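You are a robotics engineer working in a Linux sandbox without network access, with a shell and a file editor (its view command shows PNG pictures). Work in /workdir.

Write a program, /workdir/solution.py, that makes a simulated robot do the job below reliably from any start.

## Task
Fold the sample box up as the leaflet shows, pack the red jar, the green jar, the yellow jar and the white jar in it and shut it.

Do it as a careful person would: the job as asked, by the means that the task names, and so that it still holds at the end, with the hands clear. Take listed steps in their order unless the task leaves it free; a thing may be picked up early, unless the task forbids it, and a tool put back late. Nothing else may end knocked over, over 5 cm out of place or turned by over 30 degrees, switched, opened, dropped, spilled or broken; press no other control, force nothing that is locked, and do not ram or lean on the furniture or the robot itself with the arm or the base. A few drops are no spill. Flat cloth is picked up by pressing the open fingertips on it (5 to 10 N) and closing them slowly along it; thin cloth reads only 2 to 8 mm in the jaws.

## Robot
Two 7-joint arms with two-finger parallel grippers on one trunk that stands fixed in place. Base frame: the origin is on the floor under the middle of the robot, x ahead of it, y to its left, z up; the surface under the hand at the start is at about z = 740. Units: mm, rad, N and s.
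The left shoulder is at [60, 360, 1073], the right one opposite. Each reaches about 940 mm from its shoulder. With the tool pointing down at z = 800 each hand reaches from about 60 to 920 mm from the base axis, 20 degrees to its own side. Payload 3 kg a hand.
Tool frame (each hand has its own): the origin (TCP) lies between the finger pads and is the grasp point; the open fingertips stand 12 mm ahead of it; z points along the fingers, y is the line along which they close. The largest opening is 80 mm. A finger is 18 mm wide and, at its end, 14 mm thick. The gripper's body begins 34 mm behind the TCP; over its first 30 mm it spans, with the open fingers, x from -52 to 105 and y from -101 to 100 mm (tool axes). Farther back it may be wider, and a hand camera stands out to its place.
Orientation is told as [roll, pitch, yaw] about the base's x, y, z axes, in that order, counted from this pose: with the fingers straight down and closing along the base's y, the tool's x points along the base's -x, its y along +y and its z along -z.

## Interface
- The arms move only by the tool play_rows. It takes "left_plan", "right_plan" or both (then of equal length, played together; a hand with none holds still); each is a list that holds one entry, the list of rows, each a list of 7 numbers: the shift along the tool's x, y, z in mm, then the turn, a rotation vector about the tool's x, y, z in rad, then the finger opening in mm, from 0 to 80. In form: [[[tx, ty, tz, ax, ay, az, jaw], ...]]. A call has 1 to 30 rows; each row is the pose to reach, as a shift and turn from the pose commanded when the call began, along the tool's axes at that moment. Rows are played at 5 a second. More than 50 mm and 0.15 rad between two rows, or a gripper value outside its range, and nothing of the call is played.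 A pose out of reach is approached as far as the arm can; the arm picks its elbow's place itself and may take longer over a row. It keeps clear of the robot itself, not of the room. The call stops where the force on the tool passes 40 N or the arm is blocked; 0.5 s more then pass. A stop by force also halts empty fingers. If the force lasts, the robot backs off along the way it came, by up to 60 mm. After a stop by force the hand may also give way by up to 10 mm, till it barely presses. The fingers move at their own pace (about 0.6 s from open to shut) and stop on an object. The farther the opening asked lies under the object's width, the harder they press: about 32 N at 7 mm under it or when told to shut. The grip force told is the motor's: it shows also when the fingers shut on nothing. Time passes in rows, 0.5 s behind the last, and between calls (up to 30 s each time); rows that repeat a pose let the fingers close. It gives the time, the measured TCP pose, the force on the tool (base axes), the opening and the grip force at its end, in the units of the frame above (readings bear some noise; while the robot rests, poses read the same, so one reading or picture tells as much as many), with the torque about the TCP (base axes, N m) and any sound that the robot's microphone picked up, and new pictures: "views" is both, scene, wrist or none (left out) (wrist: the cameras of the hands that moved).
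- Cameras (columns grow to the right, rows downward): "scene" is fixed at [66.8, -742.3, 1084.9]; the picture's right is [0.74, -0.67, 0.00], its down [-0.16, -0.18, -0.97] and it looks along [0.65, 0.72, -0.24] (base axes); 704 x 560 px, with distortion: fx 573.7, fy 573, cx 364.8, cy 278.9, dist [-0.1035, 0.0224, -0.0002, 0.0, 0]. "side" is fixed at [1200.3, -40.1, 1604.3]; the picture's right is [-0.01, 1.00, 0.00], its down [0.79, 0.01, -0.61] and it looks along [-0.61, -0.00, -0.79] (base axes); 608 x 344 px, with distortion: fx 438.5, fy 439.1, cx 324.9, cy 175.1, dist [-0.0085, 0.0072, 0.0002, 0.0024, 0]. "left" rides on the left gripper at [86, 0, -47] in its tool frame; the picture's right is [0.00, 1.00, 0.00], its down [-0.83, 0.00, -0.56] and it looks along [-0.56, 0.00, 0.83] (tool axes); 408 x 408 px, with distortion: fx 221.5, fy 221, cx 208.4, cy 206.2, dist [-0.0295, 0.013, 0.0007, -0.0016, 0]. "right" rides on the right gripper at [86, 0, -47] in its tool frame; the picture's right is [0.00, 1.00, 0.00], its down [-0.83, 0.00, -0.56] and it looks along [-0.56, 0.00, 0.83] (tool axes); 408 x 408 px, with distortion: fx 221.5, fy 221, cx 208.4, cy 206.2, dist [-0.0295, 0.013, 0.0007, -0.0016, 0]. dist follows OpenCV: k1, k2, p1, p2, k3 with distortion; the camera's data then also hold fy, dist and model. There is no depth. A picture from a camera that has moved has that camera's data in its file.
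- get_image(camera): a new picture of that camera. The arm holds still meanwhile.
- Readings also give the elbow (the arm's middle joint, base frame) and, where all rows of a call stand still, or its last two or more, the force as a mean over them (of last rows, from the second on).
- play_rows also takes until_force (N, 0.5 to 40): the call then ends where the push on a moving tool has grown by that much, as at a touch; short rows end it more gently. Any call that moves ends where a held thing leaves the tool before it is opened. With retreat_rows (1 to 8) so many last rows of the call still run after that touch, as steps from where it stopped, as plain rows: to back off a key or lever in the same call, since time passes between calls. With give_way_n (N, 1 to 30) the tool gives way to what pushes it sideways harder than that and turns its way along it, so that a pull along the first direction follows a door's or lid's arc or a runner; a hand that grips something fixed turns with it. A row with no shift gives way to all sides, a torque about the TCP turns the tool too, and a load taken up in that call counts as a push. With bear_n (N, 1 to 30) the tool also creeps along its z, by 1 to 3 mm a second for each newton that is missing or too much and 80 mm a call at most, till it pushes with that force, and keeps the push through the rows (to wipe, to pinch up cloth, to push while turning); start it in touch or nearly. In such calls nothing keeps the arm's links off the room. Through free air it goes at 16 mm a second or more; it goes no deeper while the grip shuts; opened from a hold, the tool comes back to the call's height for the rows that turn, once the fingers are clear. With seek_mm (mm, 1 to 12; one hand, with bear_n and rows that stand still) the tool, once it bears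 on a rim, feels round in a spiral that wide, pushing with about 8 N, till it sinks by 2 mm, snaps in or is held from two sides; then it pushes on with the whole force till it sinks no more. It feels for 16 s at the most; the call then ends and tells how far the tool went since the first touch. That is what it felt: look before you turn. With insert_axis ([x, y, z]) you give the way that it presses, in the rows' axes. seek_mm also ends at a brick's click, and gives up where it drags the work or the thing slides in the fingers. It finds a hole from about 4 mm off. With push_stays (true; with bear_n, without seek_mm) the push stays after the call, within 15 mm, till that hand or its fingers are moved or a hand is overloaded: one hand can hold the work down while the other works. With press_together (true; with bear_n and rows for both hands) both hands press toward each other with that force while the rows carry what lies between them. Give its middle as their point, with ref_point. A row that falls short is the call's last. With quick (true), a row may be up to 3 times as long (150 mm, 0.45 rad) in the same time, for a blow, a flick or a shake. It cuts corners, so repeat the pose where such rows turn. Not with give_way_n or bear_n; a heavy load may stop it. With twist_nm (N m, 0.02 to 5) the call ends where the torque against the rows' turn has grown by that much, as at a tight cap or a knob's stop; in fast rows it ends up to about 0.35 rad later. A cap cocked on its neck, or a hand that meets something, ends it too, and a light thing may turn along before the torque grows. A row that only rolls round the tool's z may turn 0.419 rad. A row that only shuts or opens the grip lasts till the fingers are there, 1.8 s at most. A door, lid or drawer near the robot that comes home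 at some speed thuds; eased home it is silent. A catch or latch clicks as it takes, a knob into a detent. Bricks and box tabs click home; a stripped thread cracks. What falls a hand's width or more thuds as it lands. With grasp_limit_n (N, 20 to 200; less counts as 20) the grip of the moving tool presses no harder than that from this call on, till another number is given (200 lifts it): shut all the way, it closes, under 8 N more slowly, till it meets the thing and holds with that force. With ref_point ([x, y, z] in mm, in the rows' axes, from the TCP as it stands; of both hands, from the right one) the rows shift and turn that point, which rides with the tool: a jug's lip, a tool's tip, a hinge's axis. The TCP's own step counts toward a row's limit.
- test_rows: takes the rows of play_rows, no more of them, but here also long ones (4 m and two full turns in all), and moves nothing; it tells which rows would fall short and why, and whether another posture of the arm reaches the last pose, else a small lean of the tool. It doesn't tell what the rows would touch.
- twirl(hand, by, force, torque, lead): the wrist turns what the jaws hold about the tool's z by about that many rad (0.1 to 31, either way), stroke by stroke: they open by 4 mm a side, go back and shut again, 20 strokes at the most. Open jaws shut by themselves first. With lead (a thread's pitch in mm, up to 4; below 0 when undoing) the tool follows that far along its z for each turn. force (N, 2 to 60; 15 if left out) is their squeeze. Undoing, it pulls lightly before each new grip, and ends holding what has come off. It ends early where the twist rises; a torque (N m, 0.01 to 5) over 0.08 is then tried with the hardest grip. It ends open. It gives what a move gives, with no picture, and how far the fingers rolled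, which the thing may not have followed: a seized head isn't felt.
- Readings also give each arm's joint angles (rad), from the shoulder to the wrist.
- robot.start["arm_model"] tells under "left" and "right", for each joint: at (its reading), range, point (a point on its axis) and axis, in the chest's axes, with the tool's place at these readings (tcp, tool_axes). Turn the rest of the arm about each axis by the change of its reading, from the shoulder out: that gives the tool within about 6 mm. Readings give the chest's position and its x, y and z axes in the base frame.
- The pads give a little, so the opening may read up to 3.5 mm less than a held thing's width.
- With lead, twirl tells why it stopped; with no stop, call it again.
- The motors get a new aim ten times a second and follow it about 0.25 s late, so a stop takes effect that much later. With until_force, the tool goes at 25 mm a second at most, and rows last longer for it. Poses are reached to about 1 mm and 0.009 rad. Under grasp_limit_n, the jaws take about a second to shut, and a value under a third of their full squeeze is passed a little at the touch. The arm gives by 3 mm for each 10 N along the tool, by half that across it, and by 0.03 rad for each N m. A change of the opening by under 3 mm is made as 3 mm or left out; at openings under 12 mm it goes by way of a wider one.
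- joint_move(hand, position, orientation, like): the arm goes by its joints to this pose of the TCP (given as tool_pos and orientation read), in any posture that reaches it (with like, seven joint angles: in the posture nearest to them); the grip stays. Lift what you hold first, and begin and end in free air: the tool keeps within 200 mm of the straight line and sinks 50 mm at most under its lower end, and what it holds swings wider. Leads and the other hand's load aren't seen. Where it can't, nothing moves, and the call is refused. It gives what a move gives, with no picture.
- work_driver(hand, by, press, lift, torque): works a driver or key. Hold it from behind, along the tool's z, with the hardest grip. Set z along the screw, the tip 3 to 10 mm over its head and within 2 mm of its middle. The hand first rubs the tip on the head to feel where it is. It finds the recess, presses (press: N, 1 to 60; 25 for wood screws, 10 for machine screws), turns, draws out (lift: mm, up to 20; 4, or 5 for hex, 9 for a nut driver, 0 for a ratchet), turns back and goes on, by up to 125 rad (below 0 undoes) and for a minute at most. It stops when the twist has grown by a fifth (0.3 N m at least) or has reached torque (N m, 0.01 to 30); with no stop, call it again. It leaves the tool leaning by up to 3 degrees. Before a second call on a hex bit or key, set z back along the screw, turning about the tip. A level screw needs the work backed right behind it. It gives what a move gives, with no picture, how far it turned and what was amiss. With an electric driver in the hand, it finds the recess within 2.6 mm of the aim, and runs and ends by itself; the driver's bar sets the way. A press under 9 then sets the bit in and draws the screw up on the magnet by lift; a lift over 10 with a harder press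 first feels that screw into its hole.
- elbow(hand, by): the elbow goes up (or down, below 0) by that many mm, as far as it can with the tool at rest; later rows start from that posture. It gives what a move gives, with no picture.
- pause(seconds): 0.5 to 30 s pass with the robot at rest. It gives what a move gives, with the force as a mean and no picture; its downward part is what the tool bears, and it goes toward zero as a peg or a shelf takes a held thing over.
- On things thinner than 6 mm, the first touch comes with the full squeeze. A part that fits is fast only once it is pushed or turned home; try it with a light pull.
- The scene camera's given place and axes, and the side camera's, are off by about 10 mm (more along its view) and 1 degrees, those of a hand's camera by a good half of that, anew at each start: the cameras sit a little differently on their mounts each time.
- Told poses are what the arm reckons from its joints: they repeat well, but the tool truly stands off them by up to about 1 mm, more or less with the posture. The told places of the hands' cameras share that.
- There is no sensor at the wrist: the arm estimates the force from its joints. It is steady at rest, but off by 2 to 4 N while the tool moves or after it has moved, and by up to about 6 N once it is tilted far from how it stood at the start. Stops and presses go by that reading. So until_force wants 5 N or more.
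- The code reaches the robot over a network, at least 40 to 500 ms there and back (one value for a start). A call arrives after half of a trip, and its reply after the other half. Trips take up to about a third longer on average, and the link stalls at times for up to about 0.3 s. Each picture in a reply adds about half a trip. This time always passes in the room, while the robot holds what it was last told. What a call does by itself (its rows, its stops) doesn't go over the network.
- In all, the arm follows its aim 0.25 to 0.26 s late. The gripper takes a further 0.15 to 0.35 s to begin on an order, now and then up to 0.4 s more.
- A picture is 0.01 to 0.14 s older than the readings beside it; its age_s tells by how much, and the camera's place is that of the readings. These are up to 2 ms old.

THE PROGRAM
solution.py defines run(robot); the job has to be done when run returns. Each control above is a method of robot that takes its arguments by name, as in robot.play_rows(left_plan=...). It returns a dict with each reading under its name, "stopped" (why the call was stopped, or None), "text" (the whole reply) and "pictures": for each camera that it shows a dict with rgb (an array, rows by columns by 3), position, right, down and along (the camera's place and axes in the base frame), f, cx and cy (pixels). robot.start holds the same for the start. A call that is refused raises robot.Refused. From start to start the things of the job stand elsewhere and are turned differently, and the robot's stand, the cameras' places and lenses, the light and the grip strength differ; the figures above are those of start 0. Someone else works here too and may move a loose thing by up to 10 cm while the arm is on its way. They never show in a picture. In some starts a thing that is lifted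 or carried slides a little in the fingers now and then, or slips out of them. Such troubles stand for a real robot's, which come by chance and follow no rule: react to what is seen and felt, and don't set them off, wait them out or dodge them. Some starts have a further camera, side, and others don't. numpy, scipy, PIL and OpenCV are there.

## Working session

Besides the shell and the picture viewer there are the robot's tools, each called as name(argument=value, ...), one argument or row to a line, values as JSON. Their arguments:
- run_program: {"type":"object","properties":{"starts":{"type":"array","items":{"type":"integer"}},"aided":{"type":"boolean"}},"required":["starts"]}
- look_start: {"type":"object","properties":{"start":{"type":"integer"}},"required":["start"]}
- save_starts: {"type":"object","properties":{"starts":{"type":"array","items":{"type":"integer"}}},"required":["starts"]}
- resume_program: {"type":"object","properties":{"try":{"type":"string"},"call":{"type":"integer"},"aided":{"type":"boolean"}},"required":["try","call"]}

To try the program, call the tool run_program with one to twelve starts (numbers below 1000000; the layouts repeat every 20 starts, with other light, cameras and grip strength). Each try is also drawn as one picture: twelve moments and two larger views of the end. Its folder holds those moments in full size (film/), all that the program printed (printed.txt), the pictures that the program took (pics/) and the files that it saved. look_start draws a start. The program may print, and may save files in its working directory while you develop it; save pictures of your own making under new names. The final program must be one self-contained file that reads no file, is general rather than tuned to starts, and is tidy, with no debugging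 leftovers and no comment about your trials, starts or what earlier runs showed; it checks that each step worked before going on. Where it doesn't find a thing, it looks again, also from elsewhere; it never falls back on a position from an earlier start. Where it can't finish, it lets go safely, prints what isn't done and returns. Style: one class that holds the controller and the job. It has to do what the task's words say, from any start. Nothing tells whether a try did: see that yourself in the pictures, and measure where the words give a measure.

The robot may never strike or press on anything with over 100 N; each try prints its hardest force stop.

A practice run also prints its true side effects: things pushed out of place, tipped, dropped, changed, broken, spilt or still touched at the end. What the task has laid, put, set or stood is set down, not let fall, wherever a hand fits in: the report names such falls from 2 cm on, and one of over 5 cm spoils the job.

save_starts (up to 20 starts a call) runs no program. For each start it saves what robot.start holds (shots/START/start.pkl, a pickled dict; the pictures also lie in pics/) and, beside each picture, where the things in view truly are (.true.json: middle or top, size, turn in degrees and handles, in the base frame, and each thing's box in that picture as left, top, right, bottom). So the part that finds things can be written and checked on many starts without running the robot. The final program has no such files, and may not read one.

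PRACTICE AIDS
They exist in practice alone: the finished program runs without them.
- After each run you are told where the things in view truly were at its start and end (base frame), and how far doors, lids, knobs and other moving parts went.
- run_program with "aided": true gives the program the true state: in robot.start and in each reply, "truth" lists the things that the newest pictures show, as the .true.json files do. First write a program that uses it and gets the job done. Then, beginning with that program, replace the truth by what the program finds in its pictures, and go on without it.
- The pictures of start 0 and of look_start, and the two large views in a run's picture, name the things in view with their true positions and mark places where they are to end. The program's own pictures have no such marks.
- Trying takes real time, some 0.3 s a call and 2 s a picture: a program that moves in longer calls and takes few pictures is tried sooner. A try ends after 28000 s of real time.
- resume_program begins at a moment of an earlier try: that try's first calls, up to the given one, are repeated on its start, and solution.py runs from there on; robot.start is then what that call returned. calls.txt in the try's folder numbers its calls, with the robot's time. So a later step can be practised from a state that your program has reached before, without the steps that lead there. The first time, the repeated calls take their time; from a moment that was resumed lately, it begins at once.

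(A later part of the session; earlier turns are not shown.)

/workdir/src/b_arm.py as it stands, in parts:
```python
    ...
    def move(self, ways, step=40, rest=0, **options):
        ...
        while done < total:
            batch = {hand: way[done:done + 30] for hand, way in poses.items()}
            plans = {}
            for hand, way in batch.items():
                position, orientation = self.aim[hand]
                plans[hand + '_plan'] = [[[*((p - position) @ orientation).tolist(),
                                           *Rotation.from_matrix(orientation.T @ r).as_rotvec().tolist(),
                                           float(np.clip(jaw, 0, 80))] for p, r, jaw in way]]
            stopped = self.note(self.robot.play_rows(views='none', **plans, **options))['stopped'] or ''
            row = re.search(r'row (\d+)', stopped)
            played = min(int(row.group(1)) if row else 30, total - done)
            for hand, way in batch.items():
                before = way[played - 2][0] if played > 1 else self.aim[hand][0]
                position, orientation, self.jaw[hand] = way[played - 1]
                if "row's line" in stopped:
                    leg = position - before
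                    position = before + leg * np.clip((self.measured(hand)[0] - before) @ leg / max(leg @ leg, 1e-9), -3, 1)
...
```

run_program(
  starts=[4,5,7,6,8,9],
  aided=true,
)

```text
start 4: the program ran to its end; ended at 1154 s after 564 calls; force stops 4, the hardest at 40 N; side effects: none; picture: runs/048_start4/film.png
truly, at the start (base frame, mm): sample box middle [493.0, -123.0, 741.0], turned -171.0 degrees; red jar middle [601.0, 144.0, 755.0], turned 68.0 degrees; sample box inside top [493.0, -124.0, 743.0], turned -171.0 degrees; green jar middle [733.0, 152.0, 755.0], turned -144.0 degrees; yellow jar middle [458.0, 145.0, 755.0], turned -33.0 degrees; white jar middle [527.0, 349.0, 755.0], turned -173.0 degrees; sample box back wall middle [509.0, -225.0, 741.0], turned to -0.0 degrees (shut 90.0, open 0.0); sample box left side middle [605.0, -105.0, 741.0], turned to -0.0 degrees (shut 90.0, open 0.0); sample box right side middle [381.0, -140.0, 741.0], turned to 0.0 degrees (shut 90.0, open 0.0); sample box left back ear middle [620.0, -207.0, 741.0], turned to 0.0 degrees (shut 90.0, open 0.0); sample box front wall middle [477.0, -21.0, 741.0], turned to -0.0 degrees (shut 90.0, open 0.0); sample box right back ear middle [397.0, -241.0, 741.0], turned to 0.0 degrees (shut 90.0, open 0.0); sample box wall top middle [473.0, 9.0, 741.0], turned to -0.0 degrees (shut 90.0, open 0.0); sample box lid middle [524.0, -322.0, 741.0], turned to 0.0 degrees (shut 90.0, open 0.0); sample box left front ear middle [589.0, -4.0, 741.0], turned to -0.0 degrees (shut 90.0, open 0.0); sample box right front ear middle [366.0, -39.0, 741.0], turned to -0.0 degrees (shut 90.0, open 0.0)
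truly, at the end (base frame, mm): sample box middle [523.0, -113.0, 741.0], turned -180.0 degrees; red jar middle [555.0, -139.0, 758.0], turned 58.0 degrees; sample box inside top [523.0, -115.0, 743.0], turned -180.0 degrees; green jar middle [491.0, -139.0, 758.0], turned -154.0 degrees; yellow jar middle [555.0, -91.0, 758.0], turned -43.0 degrees; white jar middle [491.0, -91.0, 758.0], turned 177.0 degrees; sample box wall top middle [522.0, -40.0, 794.0], turned to 90.9 degrees (shut 90.0, open 0.0); sample box lid flap middle [522.0, -48.0, 774.0], turned to 87.8 degrees (shut 90.0, open 0.0); sample box front wall middle [522.0, -36.0, 768.0], turned to 89.5 degrees (shut 90.0, open 0.0); sample box inner wall middle [522.0, -43.0, 768.0], turned to 88.3 degrees (shut 90.0, open 0.0); sample box left front ear middle [580.0, -39.0, 768.0], turned to 89.6 degrees (shut 90.0, open 0.0); sample box right front ear middle [465.0, -40.0, 768.0], turned to 89.6 degrees (shut 90.0, open 0.0); sample box lid middle [523.0, -120.0, 795.0], turned to 91.9 degrees (shut 90.0, open 0.0); sample box left lid wing middle [603.0, -116.0, 775.0], turned to 93.9 degrees (shut 90.0, open 0.0); sample box right lid wing middle [440.0, -117.0, 775.0], turned to 87.9 degrees (shut 90.0, open 0.0); sample box left side middle [610.0, -112.0, 768.0], turned to 89.3 degrees (shut 90.0, open 0.0)
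truly, parts that move: sample box back wall turns from 90 (shut) to 0 (open) degrees: -0 at the start, -0.4 to 90.5 on the way, 87.6 at the end; sample box left side turns from 90 (shut) to 0 (open) degrees: -0 at the start, -0 to 134.5 on the way, 89.3 at the end; sample box right side turns from 90 (shut) to 0 (open) degrees: 0 at the start, 0 to 131.2 on the way, 89.3 at the end; sample box left back ear turns from 90 (shut) to 0 (open) degrees: 0 at the start, -0.1 to 144.8 on the way, 89.4 at the end; sample box front wall turns from 90 (shut) to 0 (open) degrees: -0 at the start, -0.9 to 91 on the way, 89.5 at the end; sample box right back ear turns from 90 (shut) to 0 (open) degrees: 0 at the start, 0 to 148.5 on the way, 89.4 at the end; sample box wall top turns from 90 (shut) to 0 (open) degrees: -0 at the start, -0.4 to 96.5 on the way, 90.9 at the end; sample box lid turns from 90 (shut) to 0 (open) degrees: 0 at the start, -0.2 to 91.9 on the way, 91.9 at the end
lift the near side: a hand ran into something
lift the near side: a hand ran into something
lift the near side: a hand ran into something
The box is folded, packed and shut.

start 5: the program ran to its end; ended at 912 s after 477 calls; force stops 1, the hardest at 40 N; side effects: none; picture: runs/048_start5/film.png
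truly, at the start (base frame, mm): sample box middle [590.0, -44.0, 741.0], turned 177.0 degrees; red jar middle [525.0, 190.0, 755.0], turned 154.0 degrees; sample box inside top [590.0, -45.0, 743.0], turned 177.0 degrees; green jar middle [535.0, 294.0, 755.0], turned 66.0 degrees; yellow jar middle [401.0, 87.0, 755.0], turned 113.0 degrees; white jar middle [440.0, 187.0, 755.0], turned 74.0 degrees; sample box right side middle [477.0, -38.0, 741.0], turned to -0.0 degrees (shut 90.0, open 0.0); sample box right back ear middle [472.0, -140.0, 741.0], turned to 0.0 degrees (shut 90.0, open 0.0); sample box back wall middle [585.0, -147.0, 741.0], turned to -0.0 degrees (shut 90.0, open 0.0); sample box right front ear middle [482.0, 64.0, 741.0], turned to -0.0 degrees (shut 90.0, open 0.0); sample box front wall middle [595.0, 59.0, 741.0], turned to -0.0 degrees (shut 90.0, open 0.0); sample box right lid wing middle [477.0, -243.0, 741.0], turned to 0.0 degrees (shut 90.0, open 0.0); sample box wall top middle [597.0, 89.0, 741.0], turned to -0.0 degrees (shut 90.0, open 0.0); sample box lid middle [580.0, -245.0, 741.0], turned to 0.0 degrees (shut 90.0, open 0.0); sample box inner wall middle [598.0, 119.0, 741.0], turned to -0.0 degrees (shut 90.0, open 0.0); sample box left side middle [703.0, -50.0, 741.0], turned to -0.0 degrees (shut 90.0, open 0.0)
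truly, at the end (base frame, mm): sample box middle [524.0, -115.0, 741.0], turned -180.0 degrees; red jar middle [554.0, -142.0, 758.0], turned 145.0 degrees; sample box inside top [524.0, -117.0, 743.0], turned -180.0 degrees; green jar middle [490.0, -141.0, 758.0], turned 56.0 degrees; yellow jar middle [554.0, -92.0, 758.0], turned 103.0 degrees; white jar middle [490.0, -94.0, 758.0], turned 64.0 degrees; sample box wall top middle [524.0, -41.0, 795.0], turned to 90.3 degrees (shut 90.0, open 0.0); sample box lid flap middle [524.0, -50.0, 774.0], turned to 88.0 degrees (shut 90.0, open 0.0); sample box front wall middle [524.0, -38.0, 768.0], turned to 89.5 degrees (shut 90.0, open 0.0); sample box inner wall middle [524.0, -45.0, 768.0], turned to 88.9 degrees (shut 90.0, open 0.0); sample box right front ear middle [466.0, -41.0, 768.0], turned to 89.6 degrees (shut 90.0, open 0.0); sample box lid middle [524.0, -122.0, 795.0], turned to 91.6 degrees (shut 90.0, open 0.0); sample box left front ear middle [581.0, -41.0, 768.0], turned to 89.6 degrees (shut 90.0, open 0.0); sample box right lid wing middle [443.0, -118.0, 775.0], turned to 91.8 degrees (shut 90.0, open 0.0); sample box left lid wing middle [605.0, -118.0, 775.0], turned to 92.8 degrees (shut 90.0, open 0.0); sample box right side middle [437.0, -115.0, 768.0], turned to 89.2 degrees (shut 90.0, open 0.0)
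truly, parts that move: sample box right side turns from 90 (shut) to 0 (open) degrees: -0 at the start, -0 to 132 on the way, 89.2 at the end; sample box right back ear turns from 90 (shut) to 0 (open) degrees: 0 at the start, 0 to 147.6 on the way, 89.4 at the end; sample box back wall turns from 90 (shut) to 0 (open) degrees: -0 at the start, -0.8 to 90.5 on the way, 87.6 at the end; sample box right front ear turns from 90 (shut) to 0 (open) degrees: -0 at the start, -0 to 150.1 on the way, 89.6 at the end; sample box front wall turns from 90 (shut) to 0 (open) degrees: -0 at the start, -0.7 to 91.1 on the way, 89.5 at the end; sample box right lid wing turns from 90 (shut) to 0 (open) degrees: 0 at the start, 0 to 155.8 on the way, 91.8 at the end; sample box wall top turns from 90 (shut) to 0 (open) degrees: -0 at the start, -0.5 to 96.5 on the way, 90.3 at the end; sample box lid turns from 90 (shut) to 0 (open) degrees: 0 at the start, -0.2 to 91.7 on the way, 91.6 at the end
fold the near wing: a hand ran into something
The box is folded, packed and shut.

start 7: the program ran to its end; ended at 1031 s after 476 calls; force stops 0; side effects: none; picture: runs/048_start7/film.png
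truly, at the start (base frame, mm): sample box middle [680.0, -231.0, 741.0], turned 164.0 degrees; red jar middle [592.0, 46.0, 755.0], turned -9.0 degrees; sample box inside top [680.0, -232.0, 743.0], turned 164.0 degrees; green jar middle [515.0, -65.0, 755.0], turned -28.0 degrees; yellow jar middle [525.0, 123.0, 755.0], turned 122.0 degrees; white jar middle [697.0, 46.0, 755.0], turned 52.0 degrees; sample box right back ear middle [544.0, -299.0, 741.0], turned to 0.0 degrees (shut 90.0, open 0.0); sample box right lid wing middle [527.0, -400.0, 741.0], turned to 0.0 degrees (shut 90.0, open 0.0); sample box right side middle [571.0, -200.0, 741.0], turned to -0.0 degrees (shut 90.0, open 0.0); sample box back wall middle [652.0, -330.0, 741.0], turned to -0.0 degrees (shut 90.0, open 0.0); sample box lid middle [626.0, -425.0, 741.0], turned to 0.0 degrees (shut 90.0, open 0.0); sample box right front ear middle [599.0, -102.0, 741.0], turned to -0.0 degrees (shut 90.0, open 0.0); sample box lid flap middle [601.0, -515.0, 741.0], turned to 0.0 degrees (shut 90.0, open 0.0); sample box front wall middle [708.0, -131.0, 741.0], turned to -0.0 degrees (shut 90.0, open 0.0); sample box left lid wing middle [724.0, -455.0, 741.0], turned to 0.0 degrees (shut 90.0, open 0.0); sample box left back ear middle [761.0, -360.0, 741.0], turned to 0.0 degrees (shut 90.0, open 0.0)
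truly, at the end (base frame, mm): sample box middle [559.0, -76.0, 741.0], turned -179.0 degrees; red jar middle [591.0, -102.0, 758.0], turned -18.0 degrees; sample box inside top [559.0, -78.0, 743.0], turned -179.0 degrees; green jar middle [527.0, -102.0, 758.0], turned -40.0 degrees; yellow jar middle [591.0, -53.0, 758.0], turned 112.0 degrees; sample box wall top middle [558.0, -2.0, 795.0], turned to 89.1 degrees (shut 90.0, open 0.0); sample box lid flap middle [558.0, -11.0, 775.0], turned to 88.4 degrees (shut 90.0, open 0.0); sample box front wall middle [558.0, 1.0, 768.0], turned to 89.5 degrees (shut 90.0, open 0.0); sample box inner wall middle [558.0, -6.0, 768.0], turned to 90.1 degrees (shut 90.0, open 0.0); sample box lid middle [559.0, -83.0, 796.0], turned to 91.3 degrees (shut 90.0, open 0.0); sample box left front ear middle [616.0, -2.0, 768.0], turned to 89.6 degrees (shut 90.0, open 0.0); sample box right front ear middle [501.0, -3.0, 768.0], turned to 89.6 degrees (shut 90.0, open 0.0); sample box left lid wing middle [640.0, -78.0, 776.0], turned to 92.0 degrees (shut 90.0, open 0.0); sample box right lid wing middle [478.0, -80.0, 776.0], turned to 91.6 degrees (shut 90.0, open 0.0); sample box left side middle [646.0, -75.0, 768.0], turned to 89.2 degrees (shut 90.0, open 0.0); sample box right side middle [472.0, -77.0, 768.0], turned to 89.2 degrees (shut 90.0, open 0.0)
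truly, parts that move: sample box right back ear turns from 90 (shut) to 0 (open) degrees: 0 at the start, 0 to 149.1 on the way, 89.5 at the end; sample box right lid wing turns from 90 (shut) to 0 (open) degrees: 0 at the start, 0 to 155.1 on the way, 91.6 at the end; sample box right side turns from 90 (shut) to 0 (open) degrees: -0 at the start, -0 to 131 on the way, 89.2 at the end; sample box back wall turns from 90 (shut) to 0 (open) degrees: -0 at the start, -1.8 to 90.5 on the way, 87.7 at the end; sample box lid turns from 90 (shut) to 0 (open) degrees: 0 at the start, -0.2 to 91.3 on the way, 91.3 at the end; sample box right front ear turns from 90 (shut) to 0 (open) degrees: -0 at the start, -0 to 146 on the way, 89.6 at the end; sample box lid flap turns from 90 (shut) to 0 (open) degrees: 0 at the start, 0 to 122.9 on the way, 88.4 at the end; sample box front wall turns from 90 (shut) to 0 (open) degrees: -0 at the start, -0.8 to 90.7 on the way, 89.5 at the end
lift the near side: the green jar is not between the fingers
The box is folded, packed and shut.

start 6: the program ran to its end; ended at 875 s after 436 calls; force stops 0; side effects: none; picture: runs/048_start6/film.png
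truly, at the start (base frame, mm): sample box middle [576.0, -139.0, 741.0], turned -151.0 degrees; red jar middle [685.0, 312.0, 755.0], turned 26.0 degrees; sample box inside top [577.0, -140.0, 743.0], turned -151.0 degrees; green jar middle [659.0, 214.0, 755.0], turned -39.0 degrees; yellow jar middle [526.0, 192.0, 755.0], turned -99.0 degrees; white jar middle [666.0, 142.0, 755.0], turned 10.0 degrees; sample box right side middle [478.0, -194.0, 741.0], turned to -0.0 degrees (shut 90.0, open 0.0); sample box front wall middle [526.0, -49.0, 741.0], turned to -0.0 degrees (shut 90.0, open 0.0); sample box back wall middle [627.0, -229.0, 741.0], turned to -0.0 degrees (shut 90.0, open 0.0); sample box wall top middle [511.0, -23.0, 741.0], turned to -0.0 degrees (shut 90.0, open 0.0); sample box left side middle [675.0, -83.0, 741.0], turned to -0.0 degrees (shut 90.0, open 0.0); sample box right front ear middle [428.0, -105.0, 741.0], turned to -0.0 degrees (shut 90.0, open 0.0); sample box right back ear middle [528.0, -283.0, 741.0], turned to 0.0 degrees (shut 90.0, open 0.0); sample box inner wall middle [497.0, 3.0, 741.0], turned to -0.0 degrees (shut 90.0, open 0.0); sample box left front ear middle [625.0, 6.0, 741.0], turned to -0.0 degrees (shut 90.0, open 0.0); sample box left back ear middle [725.0, -172.0, 741.0], turned to 0.0 degrees (shut 90.0, open 0.0)
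truly, at the end (base frame, mm): sample box middle [522.0, -116.0, 741.0], turned -179.0 degrees; red jar middle [555.0, -141.0, 758.0], turned 16.0 degrees; sample box inside top [522.0, -118.0, 743.0], turned -179.0 degrees; green jar middle [491.0, -142.0, 758.0], turned -49.0 degrees; yellow jar middle [555.0, -94.0, 758.0], turned -108.0 degrees; white jar middle [491.0, -94.0, 758.0], turned 1.0 degrees; sample box wall top middle [522.0, -43.0, 795.0], turned to 88.5 degrees (shut 90.0, open 0.0); sample box lid flap middle [522.0, -51.0, 773.0], turned to 87.6 degrees (shut 90.0, open 0.0); sample box front wall middle [522.0, -39.0, 768.0], turned to 89.5 degrees (shut 90.0, open 0.0); sample box inner wall middle [522.0, -46.0, 769.0], turned to 90.7 degrees (shut 90.0, open 0.0); sample box right front ear middle [464.0, -43.0, 768.0], turned to 89.6 degrees (shut 90.0, open 0.0); sample box left front ear middle [579.0, -42.0, 768.0], turned to 89.6 degrees (shut 90.0, open 0.0); sample box lid middle [523.0, -123.0, 795.0], turned to 92.1 degrees (shut 90.0, open 0.0); sample box right lid wing middle [441.0, -121.0, 775.0], turned to 91.9 degrees (shut 90.0, open 0.0); sample box left lid wing middle [604.0, -119.0, 775.0], turned to 92.8 degrees (shut 90.0, open 0.0); sample box right side middle [436.0, -117.0, 768.0], turned to 89.3 degrees (shut 90.0, open 0.0)
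truly, parts that move: sample box right side turns from 90 (shut) to 0 (open) degrees: -0 at the start, -0 to 131.2 on the way, 89.3 at the end; sample box front wall turns from 90 (shut) to 0 (open) degrees: -0 at the start, -0.9 to 90.9 on the way, 89.5 at the end; sample box back wall turns from 90 (shut) to 0 (open) degrees: -0 at the start, -2 to 90.5 on the way, 87.6 at the end; sample box wall top turns from 90 (shut) to 0 (open) degrees: -0 at the start, -0.4 to 97.1 on the way, 88.5 at the end; sample box left side turns from 90 (shut) to 0 (open) degrees: -0 at the start, -0 to 133.8 on the way, 89.1 at the end; sample box right front ear turns from 90 (shut) to 0 (open) degrees: -0 at the start, -0 to 147.3 on the way, 89.6 at the end; sample box right back ear turns from 90 (shut) to 0 (open) degrees: 0 at the start, 0 to 151 on the way, 89.5 at the end; sample box inner wall turns from 90 (shut) to 0 (open) degrees: -0 at the start, -1 to 108.8 on the way, 90.7 at the end
The box is folded, packed and shut.

start 8: the program ran to its end; ended at 1096 s after 573 calls; force stops 1, the hardest at 40 N; side effects: none; picture: runs/048_start8/film.png
truly, at the start (base frame, mm): sample box middle [532.0, -40.0, 741.0], turned 149.0 degrees; red jar middle [452.0, 312.0, 755.0], turned -53.0 degrees; sample box inside top [532.0, -41.0, 743.0], turned 149.0 degrees; green jar middle [606.0, 278.0, 755.0], turned -173.0 degrees; yellow jar middle [457.0, 221.0, 755.0], turned -6.0 degrees; white jar middle [380.0, 245.0, 755.0], turned -45.0 degrees; sample box left back ear middle [576.0, -186.0, 741.0], turned to 0.0 degrees (shut 90.0, open 0.0); sample box left side middle [629.0, -98.0, 741.0], turned to -0.0 degrees (shut 90.0, open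 0.0); sample box back wall middle [479.0, -128.0, 741.0], turned to -0.0 degrees (shut 90.0, open 0.0); sample box left lid wing middle [514.0, -267.0, 741.0], turned to 0.0 degrees (shut 90.0, open 0.0); box leaflet middle [831.0, -70.0, 873.0], turned -89.0 degrees; sample box lid middle [428.0, -212.0, 741.0], turned to -0.0 degrees (shut 90.0, open 0.0); sample box left front ear middle [682.0, -10.0, 741.0], turned to -0.0 degrees (shut 90.0, open 0.0); sample box front wall middle [586.0, 49.0, 741.0], turned to -0.0 degrees (shut 90.0, open 0.0); sample box right back ear middle [383.0, -69.0, 741.0], turned to 0.0 degrees (shut 90.0, open 0.0); sample box right front ear middle [489.0, 107.0, 741.0], turned to -0.0 degrees (shut 90.0, open 0.0)
truly, at the end (base frame, mm): sample box middle [505.0, -57.0, 741.0], turned 180.0 degrees; red jar middle [537.0, -82.0, 758.0], turned -62.0 degrees; sample box inside top [505.0, -59.0, 743.0], turned 180.0 degrees; green jar middle [475.0, -83.0, 758.0], turned 174.0 degrees; yellow jar middle [538.0, -35.0, 758.0], turned -15.0 degrees; white jar middle [380.0, 245.0, 755.0], turned -45.0 degrees; sample box lid flap middle [504.0, -336.0, 762.0], turned to 72.0 degrees (shut 90.0, open 0.0); sample box lid middle [504.0, -258.0, 742.0], turned to -0.0 degrees (shut 90.0, open 0.0); sample box left lid wing middle [585.0, -262.0, 762.0], turned to 92.7 degrees (shut 90.0, open 0.0); sample box right lid wing middle [423.0, -261.0, 762.0], turned to 91.7 degrees (shut 90.0, open 0.0); sample box wall top middle [505.0, 17.0, 795.0], turned to 89.0 degrees (shut 90.0, open 0.0); sample box inner wall middle [505.0, 13.0, 768.0], turned to 90.2 degrees (shut 90.0, open 0.0); sample box front wall middle [505.0, 20.0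, 768.0], turned to 89.5 degrees (shut 90.0, open 0.0); sample box right back ear middle [447.0, -132.0, 768.0], turned to 86.7 degrees (shut 90.0, open 0.0); sample box right side middle [418.0, -57.0, 768.0], turned to 89.1 degrees (shut 90.0, open 0.0); sample box left back ear middle [562.0, -132.0, 768.0], turned to 86.0 degrees (shut 90.0, open 0.0)
truly, parts that move: sample box left back ear turns from 90 (shut) to 0 (open) degrees: 0 at the start, -0.1 to 147.5 on the way, 86 at the end; sample box left side turns from 90 (shut) to 0 (open) degrees: -0 at the start, -0 to 134.3 on the way, 89.1 at the end; sample box back wall turns from 90 (shut) to 0 (open) degrees: -0 at the start, -0.8 to 0.2 on the way, 0 at the end; sample box left lid wing turns from 90 (shut) to 0 (open) degrees: 0 at the start, 0 to 156.7 on the way, 92.7 at the end; sample box lid turns from 90 (shut) to 0 (open) degrees: -0 at the start, -0 to 0.1 on the way, -0 at the end; sample box left front ear turns from 90 (shut) to 0 (open) degrees: -0 at the start, -0 to 146.6 on the way, 89.6 at the end; sample box front wall turns from 90 (shut) to 0 (open) degrees: -0 at the start, -0.8 to 91 on the way, 89.5 at the end; sample box right back ear turns from 90 (shut) to 0 (open) degrees: 0 at the start, 0 to 147.9 on the way, 86.7 at the end
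lift the near side: a hand ran into something
pack the green jar: the green jar is not between the fingers
pack the white jar: the white jar is not where it was seen
pack the white jar: the white jar is not where it was seen
pack the white jar: the white jar is not where it was seen
pack the white jar: the white jar is not where it was seen
Not done: pack the white jar; shut the lid

start 9: the program ran to its end; ended at 945 s after 488 calls; force stops 0; side effects: none; picture: runs/048_start9/film.png
truly, at the start (base frame, mm): sample box middle [494.0, -159.0, 741.0], turned 163.0 degrees; red jar middle [475.0, 135.0, 755.0], turned 86.0 degrees; sample box inside top [494.0, -161.0, 743.0], turned 163.0 degrees; green jar middle [584.0, 96.0, 755.0], turned -24.0 degrees; yellow jar middle [411.0, 55.0, 755.0], turned 104.0 degrees; white jar middle [690.0, 82.0, 755.0], turned -142.0 degrees; sample box inner wall middle [542.0, -4.0, 741.0], turned to -0.0 degrees (shut 90.0, open 0.0); sample box wall top middle [534.0, -32.0, 741.0], turned to -0.0 degrees (shut 90.0, open 0.0); sample box right front ear middle [417.0, -28.0, 741.0], turned to -0.0 degrees (shut 90.0, open 0.0); sample box left side middle [602.0, -193.0, 741.0], turned to -0.0 degrees (shut 90.0, open 0.0); sample box back wall middle [463.0, -258.0, 741.0], turned to -0.0 degrees (shut 90.0, open 0.0); sample box left back ear middle [572.0, -291.0, 741.0], turned to 0.0 degrees (shut 90.0, open 0.0); sample box front wall middle [525.0, -61.0, 741.0], turned to -0.0 degrees (shut 90.0, open 0.0); sample box left front ear middle [633.0, -95.0, 741.0], turned to -0.0 degrees (shut 90.0, open 0.0); sample box right side middle [386.0, -126.0, 741.0], turned to -0.0 degrees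 (shut 90.0, open 0.0); box leaflet middle [811.0, -271.0, 873.0], turned -95.0 degrees
truly, at the end (base frame, mm): sample box middle [522.0, -114.0, 741.0], turned 179.0 degrees; red jar middle [554.0, -140.0, 758.0], turned 82.0 degrees; sample box inside top [522.0, -115.0, 743.0], turned 179.0 degrees; green jar middle [491.0, -139.0, 758.0], turned -35.0 degrees; yellow jar middle [555.0, -91.0, 758.0], turned 93.0 degrees; white jar middle [491.0, -91.0, 758.0], turned -153.0 degrees; sample box wall top middle [523.0, -40.0, 794.0], turned to 90.6 degrees (shut 90.0, open 0.0); sample box lid flap middle [523.0, -48.0, 774.0], turned to 88.0 degrees (shut 90.0, open 0.0); sample box front wall middle [523.0, -37.0, 768.0], turned to 89.5 degrees (shut 90.0, open 0.0); sample box inner wall middle [523.0, -44.0, 768.0], turned to 88.6 degrees (shut 90.0, open 0.0); sample box lid middle [522.0, -121.0, 795.0], turned to 91.6 degrees (shut 90.0, open 0.0); sample box left front ear middle [581.0, -41.0, 768.0], turned to 89.6 degrees (shut 90.0, open 0.0); sample box right front ear middle [466.0, -39.0, 768.0], turned to 89.6 degrees (shut 90.0, open 0.0); sample box left lid wing middle [604.0, -118.0, 775.0], turned to 91.9 degrees (shut 90.0, open 0.0); sample box right lid wing middle [441.0, -116.0, 775.0], turned to 92.2 degrees (shut 90.0, open 0.0); sample box left side middle [609.0, -115.0, 768.0], turned to 89.2 degrees (shut 90.0, open 0.0)
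truly, parts that move: sample box inner wall turns from 90 (shut) to 0 (open) degrees: -0 at the start, -0.9 to 109.2 on the way, 88.6 at the end; sample box wall top turns from 90 (shut) to 0 (open) degrees: -0 at the start, -0.4 to 96.5 on the way, 90.6 at the end; sample box right front ear turns from 90 (shut) to 0 (open) degrees: -0 at the start, -0 to 148.1 on the way, 89.6 at the end; sample box left side turns from 90 (shut) to 0 (open) degrees: -0 at the start, -0 to 134.3 on the way, 89.2 at the end; sample box back wall turns from 90 (shut) to 0 (open) degrees: -0 at the start, -0.6 to 90.5 on the way, 87.6 at the end; sample box left back ear turns from 90 (shut) to 0 (open) degrees: 0 at the start, -0.1 to 146.9 on the way, 89.4 at the end; sample box front wall turns from 90 (shut) to 0 (open) degrees: -0 at the start, -0.6 to 91.1 on the way, 89.5 at the end; sample box left front ear turns from 90 (shut) to 0 (open) degrees: -0 at the start, -0 to 146.8 on the way, 89.6 at the end
pack the red jar: the red jar is not between the fingers
The box is folded, packed and shut.
```

```bash
cd /workdir; dev/S 048 | grep -v '^ *$' | cut -c1-420
```

```text
## 048_start4 qmin 0.88 err [ 0.4  0.3 -0.8] max [1.3 0.9 0.9]
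  [11] TEXT perch<survey<survey<a ['left hand out of reach, approached as far as the arm can: row 1']
    q0.94 (493,-123,188) edge 348 jars r(-1,-2) g(0,-3) y(0,-1) w(0,-2) >(520,-123,180) 
  [20] stop slide<slide<make_room stopped in row 5 (left hand): the force on the tool passed its limit at 40 N (the r
  [23] TEXT perch<look<look<slide<slide ['left hand out of reach, approached as far as the arm can: row 1']
    >(520,-123,180) 
  [35] TEXT perch<look<look<slide<slide ['left hand out of reach, approached as far as the arm can: row 1']
  [50] stop touch<find_edge stopped in row 14 (left hand): the force on the tool passed its limit at 40 N (the readin
  [50] TROUBLE a hand ran into something
  [57] TEXT perch<look<look<succeeds ['left hand out of reach, approached as far as the arm can: row 1']
    ns=1/0; 
  [59] AGAIN lift the near side 1: 
  [74] stop lift_edge<crease stopped in row 3 (left hand): the force on the tool passed its limit at 40 N (the readin
  [74] TROUBLE a hand ran into something
  [79] TEXT perch<look<look<succeeds ['left hand out of reach, approached as far as the arm can: row 1']
    ns=1/0; 
  [81] AGAIN lift the near side 2: 
  [92] stop find_edge<lift_edge stopped in row 11 (right hand): the force on the tool passed its limit at 40 N (the r
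  [92] TROUBLE a hand ran into something
    ns=1/0; 
  [98] AGAIN lift the near side 3: 
  [125] SHORT left (-4,0,-12) rise<perch<look<look
    ns=34/32; >(485,-124,180) 
  [166] SHORT left (-0,1,-11) rise<perch<look<look
    fs=32/31; >(509,-125,180) 
  [194] SHORT left (0,1,-10) rise<perch<look<look
  [196] TEXT perch<look<look<succeeds ['left hand out of reach, approached as far as the arm can: row 1']
    fs=78/79; 
  [212] SHORT left (0,1,-10) rise<perch<look<look
  [214] TEXT perch<look<look<succeeds ['left hand out of reach, approached as far as the arm can: row 1']
    ns=77/77; 
  [235] SHORT left (0,2,-11) rise<perch<look<look
  [239] TEXT perch<look<look<succeeds ['left hand out of reach, approached as far as the arm can: row 1']
    fs=75/76 ns=73/73 fbe=85/85 nbe=85/87; 
  [260] SHORT right (-2,-1,-8) rise<perch<look<look
  [262] TEXT perch<look<look<succeeds ['left hand out of reach, approached as far as the arm can: row 1']
    fs=74/75 ns=74/75 ffe=85/86 nfe=81/86; 
  [299] SHORT left (1,-0,6) grip<seat_tabs<close_wall
    *click, click* 
  [303] SHORT left (1,-2,6) grip<roll_front<<lambda>
  [304] SHORT left (-0,2,-11) roll_front<<lambda><a
    >(474,-128,180) 
  [318] SHORT right (-3,-0,-4) rise<perch<look<look
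  [320] TEXT perch<look<look<slide<slide ['left hand out of reach, approached as far as the arm can: row 1']
  [348] SHORT left (-0,0,-17) rise<perch<look<look
  [350] TEXT perch<look<look<succeeds ['left hand out of reach, approached as far as the arm can: row 1']
    fw=2/3; 
  [352] AGAIN fold the far wing 1: 
  [378] SHORT left (-1,0,-15) rise<perch<look<look
  [380] TEXT perch<look<look<succeeds ['left hand out of reach, approached as far as the arm can: row 1']
    fw=94/94; >(520,-117,180) 
  [390] SHORT left (0,2,-6) rise<perch<look<look
  [417] SHORT left (-4,0,-16) rise<perch<look<look
    nw=88/88; 
  [447] SHORT left (-1,0,-14) rise<perch<look<look
  [449] TEXT perch<look<look<succeeds ['right hand out of reach, approached as far as the arm can: row 1']
    fla=70/73; red 
  [466] TEXT perch<look<look<succeeds ['right hand out of reach, approached as far as the arm can: row 1']
    green 
  [485] TEXT perch<look<look<succeeds ['right hand out of reach, approached as far as the arm can: row 1']
    yellow 
  [504] TEXT perch<look<look<succeeds ['right hand out of reach, approached as far as the arm can: row 1']
    white 
  [523] TEXT perch<look<look<succeeds ['right hand out of reach, approached as far as the arm can: row 1']
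    bac=85/88 lid=90/92; END 564 1153s
## 048_start5 qmin 0.74 err [ 0.7  1.6 -0.2] max [1.3 2.5 0.9]
  [11] TEXT perch<survey<survey<a ['left hand out of reach, approached as far as the arm can: row 1']
    q0.90 (589,-46,177) edge 352 jars r(0,-2) g(0,-2) y(3,-3) w(-0,-2) >(520,-181,180) 
  [52] SHORT left (-4,1,-15) rise<perch<look<look
    ns=34/33; >(469,-181,180) 
  [65] TEXT perch<look<look<slide<slide ['right hand out of reach, approached as far as the arm can: row 1']
  [94] SHORT left (0,1,-12) rise<perch<look<look
  [96] TEXT perch<look<look<succeeds ['right hand out of reach, approached as far as the arm can: row 1']
    fs=34/34; 
  [112] SHORT left (-0,0,-10) rise<perch<look<look
    fs=79/79; >(520,-184,180) 
  [140] SHORT left (-0,0,-11) rise<perch<look<look
  [142] TEXT perch<look<look<succeeds ['left hand out of reach, approached as far as the arm can: row 1']
    ns=77/77; 
  [163] SHORT left (0,0,-9) rise<perch<look<look
    fs=75/76 ns=74/75 fbe=86/84 nbe=88/87; 
  [187] SHORT right (-1,1,-8) rise<perch<look<look
  [189] TEXT perch<look<look<succeeds ['left hand out of reach, approached as far as the arm can: row 1']
    fs=75/76 ns=74/74 ffe=87/86 nfe=84/88; 
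  [226] SHORT left (-0,0,5) grip<seat_tabs<close_wall
    *click, click* 
  [230] SHORT left (1,-2,7) grip<roll_front<<lambda>
  [231] SHORT left (-1,1,-12) roll_front<<lambda><a
  [236] TEXT perch<look<look<look_at_wall<succeeds ['left hand out of reach, approached as far as the arm can: row 1']
    >(470,-154,180) 
  [246] SHORT left (-2,1,-5) rise<perch<look<look
  [275] SHORT left (-0,1,-16) rise<perch<look<look
    fw=93/93; >(520,-117,180) 
  [286] SHORT left (0,2,-5) rise<perch<look<look
  [299] stop find_edge<lift_edge stopped in row 12 (right hand): the force on the tool passed its limit at 40 N (the r
  [299] TROUBLE a hand ran into something
    nw=1/0; 
  [305] AGAIN fold the near wing 1: 
  [330] SHORT left (-4,2,-17) rise<perch<look<look
    nw=91/92; 
  [360] SHORT left (-1,1,-15) rise<perch<look<look
  [362] TEXT perch<look<look<succeeds ['right hand out of reach, approached as far as the arm can: row 1']
    fla=66/72; red 
  [379] TEXT perch<look<look<succeeds ['right hand out of reach, approached as far as the arm can: row 1']
    green 
  [398] TEXT perch<look<look<succeeds ['right hand out of reach, approached as far as the arm can: row 1']
    yellow 
  [417] TEXT perch<look<look<succeeds ['right hand out of reach, approached as far as the arm can: row 1']
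    white 
  [436] TEXT perch<look<look<succeeds ['right hand out of reach, approached as far as the arm can: row 1']
    bac=85/88 lid=91/92; END 477 912s
## 048_start6 qmin 0.91 err [ 0.3 -0.8 -0.5] max [0.9 1.4 0.7]
  [11] TEXT perch<survey<survey<a ['left hand out of reach, approached as far as the arm can: row 1']
    q0.99 (576,-138,209) edge 400 jars r(0,0) g(-0,-1) y(0,2) w(-0,-0) >(520,-138,180) >(520,-141,180) 
  [34] TEXT perch<look<look<slide<slide ['left hand out of reach, approached as far as the arm can: row 1']
  [63] SHORT left (-4,-0,-13) rise<perch<look<look
  [65] TEXT perch<look<look<succeeds ['left hand out of reach, approached as far as the arm can: row 1']
    ns=32/32; 
  [94] SHORT left (-1,0,-11) rise<perch<look<look
  [96] TEXT perch<look<look<succeeds ['left hand out of reach, approached as far as the arm can: row 1']
    fs=35/35; 
  [112] SHORT left (-0,1,-10) rise<perch<look<look
    fs=78/78; 
  [129] SHORT left (-1,1,-10) rise<perch<look<look
    ns=77/77; 
  [151] SHORT left (-0,2,-10) rise<perch<look<look
    fs=75/75 ns=71/73 fbe=86/86 nbe=86/89; 
  [173] SHORT right (1,-1,-9) rise<perch<look<look
  [175] TEXT perch<look<look<succeeds ['left hand out of reach, approached as far as the arm can: row 1']
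    fs=75/75 ns=73/74 ffe=84/84 nfe=87/86; 
  [211] SHORT left (-0,1,6) grip<seat_tabs<close_wall
    *click, click* 
  [215] SHORT left (2,-2,6) grip<roll_front<<lambda>
  [216] SHORT left (-1,1,-12) roll_front<<lambda><a
  [221] TEXT perch<look<look<look_at_wall<succeeds ['left hand out of reach, approached as far as the arm can: row 1']
    >(520,-117,180) 
  [231] SHORT left (0,2,-6) rise<perch<look<look
  [260] SHORT left (-1,1,-14) rise<perch<look<look
    fw=93/93; 
  [289] SHORT left (-4,0,-15) rise<perch<look<look
    nw=92/92; 
  [319] SHORT left (-0,0,-13) rise<perch<look<look
  [321] TEXT perch<look<look<succeeds ['right hand out of reach, approached as far as the arm can: row 1']
    fla=70/72; red 
  [338] TEXT perch<look<look<succeeds ['right hand out of reach, approached as far as the arm can: row 1']
    green 
  [357] TEXT perch<look<look<succeeds ['right hand out of reach, approached as far as the arm can: row 1']
    yellow 
  [376] TEXT perch<look<look<succeeds ['right hand out of reach, approached as far as the arm can: row 1']
    white 
  [395] TEXT perch<look<look<succeeds ['right hand out of reach, approached as far as the arm can: row 1']
    bac=86/88 lid=90/92; END 436 874s
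## 048_start7 qmin 0.86 err [-0.1 -0.6 -0.4] max [1.  1.  0.8]
    q0.99 (680,-230,164) edge 448 jars r(-2,-2) g(-0,-0) y(1,-6) w(-1,-3) jars g(0,-0) y(1,0) w(0,-0) r(0,-0) red 
  [30] TROUBLE the green jar is not between the fingers
    ns=1/-0; 
  [36] AGAIN lift the near side 1: white green >(563,-137,180) 
  [74] SHORT left (-3,1,-6) rise<perch<look<look
  [76] TEXT perch<look<look<slide<slide ['left hand out of reach, approached as far as the arm can: row 1']
  [104] SHORT left (-4,1,-14) rise<perch<look<look
    ns=30/27; 
  [134] SHORT left (-0,1,-12) rise<perch<look<look
    fs=35/35; 
  [151] SHORT left (-0,2,-11) rise<perch<look<look
    fs=78/79; 
  [168] SHORT left (-1,0,-11) rise<perch<look<look
    ns=79/77; 
  [190] SHORT left (-0,-0,-11) rise<perch<look<look
    fs=75/76 ns=74/74 fbe=85/86 nbe=86/88; 
  [212] SHORT right (-0,-0,-9) rise<perch<look<look
  [214] TEXT perch<look<look<succeeds ['left hand out of reach, approached as far as the arm can: row 1']
  [215] TEXT perch<look<look<succeeds ['right hand out of reach, approached as far as the arm can: row 1']
    fs=76/76 ns=75/74 ffe=87/86 nfe=83/86; *click, click* 
  [254] SHORT left (2,-1,6) grip<seat_tabs<close_wall
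  [256] SHORT left (2,-2,6) grip<roll_front<<lambda>
  [257] SHORT left (-2,2,-12) roll_front<<lambda><a
    >(563,-79,180) 
  [271] SHORT left (-0,2,-6) rise<perch<look<look
  [300] SHORT left (-1,-0,-15) rise<perch<look<look
  [302] TEXT perch<look<look<succeeds ['right hand out of reach, approached as far as the arm can: row 1']
    fw=92/92; 
  [329] SHORT left (-6,-0,-16) rise<perch<look<look
    nw=92/92; 
  [359] SHORT left (-1,1,-15) rise<perch<look<look
  [361] TEXT perch<look<look<succeeds ['right hand out of reach, approached as far as the arm can: row 1']
    fla=71/72; red 
  [378] TEXT perch<look<look<succeeds ['right hand out of reach, approached as far as the arm can: row 1']
    green 
  [397] TEXT perch<look<look<succeeds ['right hand out of reach, approached as far as the arm can: row 1']
    yellow 
  [416] TEXT perch<look<look<succeeds ['right hand out of reach, approached as far as the arm can: row 1']
    white 
  [435] TEXT perch<look<look<succeeds ['right hand out of reach, approached as far as the arm can: row 1']
    bac=85/88 lid=90/91; END 476 1030s
## 048_start8 qmin 0.85 err [-0.3 -1.1  0. ] max [1.  1.7 0.5]
  [11] TEXT perch<survey<survey<a ['left hand out of reach, approached as far as the arm can: row 1']
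    q0.98 (533,-39,149) edge 352 jars r(1,0) g(1,1) y(2,2) w(2,1) >(520,-55,180) >(520,-56,180) 
  [34] TEXT perch<look<look<slide<slide ['left hand out of reach, approached as far as the arm can: row 1']
  [47] stop find_edge<lift_edge stopped in row 12 (right hand): the force on the tool passed its limit at 40 N (the r
  [47] TROUBLE a hand ran into something
  [52] TEXT perch<look<look<succeeds ['left hand out of reach, approached as far as the arm can: row 1']
    ns=-0/0; 
  [54] AGAIN lift the near side 1: 
  [80] SHORT left (-3,2,-12) rise<perch<look<look
  [82] TEXT perch<look<look<succeeds ['left hand out of reach, approached as far as the arm can: row 1']
    ns=32/33; >(489,-56,180) 
  [94] TEXT perch<look<look<slide<slide ['left hand out of reach, approached as far as the arm can: row 1']
  [123] SHORT left (0,2,-11) rise<perch<look<look
  [125] TEXT perch<look<look<succeeds ['left hand out of reach, approached as far as the arm can: row 1']
    fs=35/35; 
  [141] SHORT left (0,1,-7) rise<perch<look<look
  [143] TEXT perch<look<look<succeeds ['left hand out of reach, approached as far as the arm can: row 1']
    fs=79/79; >(520,-57,180) 
  [170] SHORT left (-1,-0,-9) rise<perch<look<look
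  [172] TEXT perch<look<look<succeeds ['left hand out of reach, approached as far as the arm can: row 1']
    ns=77/78; 
  [193] SHORT left (-0,2,-9) rise<perch<look<look
  [197] TEXT perch<look<look<succeeds ['left hand out of reach, approached as far as the arm can: row 1']
    fs=75/76 ns=74/75 fbe=85/86 nbe=87/87; 
  [218] SHORT right (0,-0,-9) rise<perch<look<look
  [220] TEXT perch<look<look<succeeds ['left hand out of reach, approached as far as the arm can: row 1']
    fs=76/76 ns=74/75 ffe=86/86 nfe=91/87; 
  [256] SHORT left (1,-0,7) grip<seat_tabs<close_wall
    *click, click* 
  [261] SHORT left (2,-2,6) grip<roll_front<<lambda>
  [262] SHORT left (-2,1,-13) roll_front<<lambda><a
    >(502,-57,180) 
  [305] SHORT left (-1,0,-13) rise<perch<look<look
  [307] TEXT perch<look<look<succeeds ['left hand out of reach, approached as far as the arm can: row 1']
    fw=93/93; 
  [334] SHORT left (-4,1,-15) rise<perch<look<look
  [336] TEXT perch<look<look<succeeds ['left hand out of reach, approached as far as the arm can: row 1']
    nw=91/92; 
  [365] SHORT left (-1,1,-13) rise<perch<look<look
  [369] TEXT perch<look<look<succeeds ['left hand out of reach, approached as far as the arm can: row 1']
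  [370] TEXT perch<look<look<succeeds ['right hand out of reach, approached as far as the arm can: row 1']
    fla=69/72; red 
  [397] TROUBLE the green jar is not between the fingers
  [405] AGAIN pack the green jar 1: green yellow 
  [466] TROUBLE the white jar is not where it was seen
  [470] TEXT perch<look<look<succeeds ['left hand out of reach, approached as far as the arm can: row 1']
  [474] AGAIN pack the white jar 1: 
  [499] TROUBLE the white jar is not where it was seen
  [503] TEXT perch<look<look<succeeds ['left hand out of reach, approached as far as the arm can: row 1']
  [507] AGAIN pack the white jar 2: 
  [532] TROUBLE the white jar is not where it was seen
  [536] TEXT perch<look<look<succeeds ['left hand out of reach, approached as far as the arm can: row 1']
  [540] AGAIN pack the white jar 3: 
  [565] TROUBLE the white jar is not where it was seen
  [569] TEXT perch<look<look<succeeds ['left hand out of reach, approached as far as the arm can: row 1']
    END 573 1095s
## 048_start9 qmin 0.92 err [-0.   0.1 -0.6] max [0.9 1.1 0.9]
  [5] TEXT perch<survey<survey<a ['right hand out of reach, approached as far as the arm can: row 1']
    q0.99 (494,-160,162) edge 352 jars r(1,-2) g(0,-2) y(1,-1) w(-0,-3) >(506,-211,180) 
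  [53] TEXT rise<perch<look ['right hand out of reach, approached as far as the arm can: row 5 (row 5: joint 6, 7 at 
  [53] SHORT left (-5,2,-15) rise<perch<look<look
  [53] SHORT right (0,-0,-18) rise<perch<look<look
  [54] TEXT rise<perch<look ['right hand out of reach, approached as far as the arm can: row 1 (row 1: joint 6, 7 at 
  [54] SHORT left (0,-1,-139) rise<perch<look<look
  [54] SHORT right (-2,1,-153) rise<perch<look<look
    ns=35/33; >(461,-211,180) 
  [96] SHORT left (-1,2,-10) rise<perch<look<look
  [98] TEXT perch<look<look<succeeds ['left hand out of reach, approached as far as the arm can: row 1']
    fs=35/34; 
  [114] SHORT left (-1,0,-8) rise<perch<look<look
    fs=78/79; >(520,-205,180) 
  [142] SHORT left (-1,0,-10) rise<perch<look<look
    ns=79/78; 
  [164] SHORT left (-0,1,-11) rise<perch<look<look
    fs=76/76 ns=75/75 fbe=85/86 nbe=85/88; 
  [186] SHORT right (-1,-1,-8) rise<perch<look<look
  [188] TEXT perch<look<look<succeeds ['left hand out of reach, approached as far as the arm can: row 1']
    fs=75/75 ns=76/75 ffe=87/86 nfe=84/87; 
  [225] SHORT left (0,-2,6) grip<seat_tabs<close_wall
  [228] SHORT left (1,-2,8) grip<seat_tabs<close_wall
    *click, click* 
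  [239] SHORT left (2,-2,6) grip<roll_front<<lambda>
  [240] SHORT left (-3,4,-21) roll_front<<lambda><a
    >(462,-159,180) 
  [254] SHORT left (-1,0,-6) rise<perch<look<look
  [283] SHORT left (-1,1,-13) rise<perch<look<look
  [285] TEXT perch<look<look<succeeds ['right hand out of reach, approached as far as the arm can: row 1']
    fw=92/92; >(520,-117,180) 
  [324] SHORT left (-5,1,-15) rise<perch<look<look
    nw=92/92; 
  [354] SHORT left (-1,1,-14) rise<perch<look<look
  [356] TEXT perch<look<look<succeeds ['right hand out of reach, approached as far as the arm can: row 1']
    fla=71/72; 
  [363] TROUBLE the red jar is not between the fingers
  [368] TEXT perch<look<look<succeeds ['right hand out of reach, approached as far as the arm can: row 1']
  [372] AGAIN pack the red jar 1: red 
  [390] TEXT perch<look<look<succeeds ['right hand out of reach, approached as far as the arm can: row 1']
    green 
  [409] TEXT perch<look<look<succeeds ['right hand out of reach, approached as far as the arm can: row 1']
    yellow 
  [428] TEXT perch<look<look<succeeds ['right hand out of reach, approached as far as the arm can: row 1']
    white 
  [447] TEXT perch<look<look<succeeds ['right hand out of reach, approached as far as the arm can: row 1']
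    bac=85/88 lid=90/92; END 488 944s
```

```bash
cd /workdir; T(){ sed -n "$2,$3p" runs/048_start$1/trace.txt | sed 's/play_rows //; s/stopped in //; s/the force on the tool//' | cut -c1-175; echo; }; T 4 42 51; T 4 68 74; T 4 89 92; T 5 296 299; T 8 44 47
```

```text
42 59.6 hold<start_side L(0.9,-53.5,17.2)F(-1,-1,4)w80q0.4 R(4.1,244.1,152.2)F(-1,0,-1)w80q-0.2  
43 61.4 hold<start_side L(0.8,-53.4,16.9)F(5,-6,24)w80q0.4 R(4.4,243.9,152.4)F(-1,0,-1)w80q-0.2  
44 63.3 start_side L(0.6,-53.1,16.9)F(4,-5,23)w80q0.4 R(150.1,112.7,111.7)F(-0,1,-0)w0q-0.0  
45 64.5 crease<start_side L(0.6,-53.1,16.8)F(6,-6,26)w80q0.4 R(151.2,57.1,96.7)F(2,1,0)w0q0.1  
46 65.6 find_edge<lift_edge L(0.3,-52.9,16.9)F(6,-5,26)w80q0.4 R(162.2,48.3,43.9)F(0,1,-0)w0q0.2  
47 68.4 find_edge<lift_edge L(0.1,-52.8,17.0)F(5,-7,26)w80q0.4 R(162.2,48.3,15.9)F(2,1,-0)w0q-0.7  
48 72.2 find_edge<lift_edge L(-0.0,-52.7,17.0)F(4,-5,25)w80q0.4 R(163.2,48.7,13.9)F(0,1,0)w0q-0.9 row 12 (right hand):  changed by as much as was asked; the 
49 73.1 find_edge<lift_edge L(-0.1,-52.6,17.0)F(4,-4,25)w80q0.4 R(162.3,49.1,14.0)F(0,1,1)w0q-0.9  
50 77.3 touch<find_edge L(-0.9,-52.7,17.3)F(-0,2,2)w80q0.4 R(149.3,49.2,14.3)F(1,2,-0)w0q-1.2 row 14 (left hand):  passed its limit at 40 N (the reading 
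51 79.2 let_go<let_go L(-1.2,-63.1,70.2)F(-0,2,-2)w80q0.4 R(149.1,49.1,14.2)F(1,2,-0)w0q-1.2  

68 106.8 find_edge<lift_edge L(-1.0,-53.0,16.8)F(5,-3,26)w80q0.4 R(162.5,48.2,44.5)F(0,2,0)w0q0.3  
69 108.4 find_edge<lift_edge L(-1.0,-53.0,16.8)F(5,-2,25)w80q0.4 R(163.4,48.1,17.3)F(0,2,-0)w0q0.4  
70 111.5 find_edge<lift_edge L(-1.1,-53.0,16.8)F(4,-3,25)w80q0.4 R(163.0,48.9,13.7)F(0,1,2)w0q0.4  
71 112.8 find_edge<lift_edge L(-1.1,-52.9,16.8)F(4,-2,24)w80q0.4 R(163.2,48.5,15.0)F(-0,2,-2)w0q0.4  
72 116.5 touch<find_edge L(-1.5,-52.9,16.7)F(3,-2,24)w80q0.4 R(150.6,48.9,15.0)F(1,1,-0)w0q0.4 row 14 (right hand):  changed by as much as was asked; the 
73 117.9 touch<find_edge L(-1.7,-52.9,16.7)F(3,-2,24)w80q0.4 R(150.3,48.8,15.1)F(0,0,-0)w0q0.4 row 4 (right hand):  changed by as much as was asked; the  
74 119.5 lift_edge<crease L(-3.0,-53.6,17.3)F(1,-1,4)w80q0.4 R(147.7,49.2,14.6)F(0,0,0)w0q0.3 row 3 (left hand):  passed its limit at 40 N (the readings 

89 142.0 crease<start_side L(-0.6,-52.9,16.9)F(7,-3,25)w80q0.2 R(150.5,56.7,95.8)F(1,2,0)w0q0.2  
90 143.1 find_edge<lift_edge L(-0.7,-52.9,16.9)F(8,-5,27)w80q0.2 R(162.3,47.9,43.0)F(-2,3,1)w0q0.3  
91 145.4 find_edge<lift_edge L(-0.7,-52.8,16.9)F(7,-3,25)w80q0.2 R(162.2,47.9,16.0)F(-0,1,-0)w0q0.7  
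92 148.4 find_edge<lift_edge L(-1.1,-52.4,17.3)F(0,3,1)w80q0.2 R(161.3,49.3,13.8)F(-0,1,1)w6q0.7 row 11 (right hand):  passed its limit at 40 N (the readin 

296 537.2 crease<fold_wing L(-1.5,158.5,18.2)F(6,-7,25)w50q0.3 R(139.3,246.0,97.4)F(-1,1,-0)w0q0.2  
297 538.2 find_edge<lift_edge L(-1.6,158.7,18.2)F(6,-6,25)w50q0.3 R(151.0,237.6,44.7)F(-0,1,0)w0q0.2  
298 539.5 find_edge<lift_edge L(-1.6,158.7,18.2)F(6,-7,26)w50q0.3 R(151.1,236.9,17.4)F(1,2,0)w0q0.3  
299 542.8 find_edge<lift_edge L(-1.9,158.6,18.6)F(2,-1,2)w50q0.4 R(149.8,238.1,14.7)F(0,1,-0)w10q0.3 row 12 (right hand):  passed its limit at 40 N (the readin 

44 67.1 crease<start_side L(-1.2,-53.4,16.9)F(7,-3,23)w79q0.4 R(150.2,57.4,96.6)F(-0,0,-0)w0q0.4  
45 69.0 find_edge<lift_edge L(-1.3,-53.4,16.9)F(7,-3,24)w80q0.4 R(163.0,48.6,43.4)F(1,1,-0)w0q0.5  
46 70.5 find_edge<lift_edge L(-1.5,-53.2,17.0)F(7,-4,25)w80q0.4 R(162.3,48.9,15.7)F(0,0,0)w0q0.5  
47 73.4 find_edge<lift_edge L(-1.6,-53.4,17.4)F(0,-1,2)w79q0.4 R(162.5,48.8,13.9)F(4,-1,0)w10q0.5 row 12 (right hand):  passed its limit at 40 N (the readin 
```

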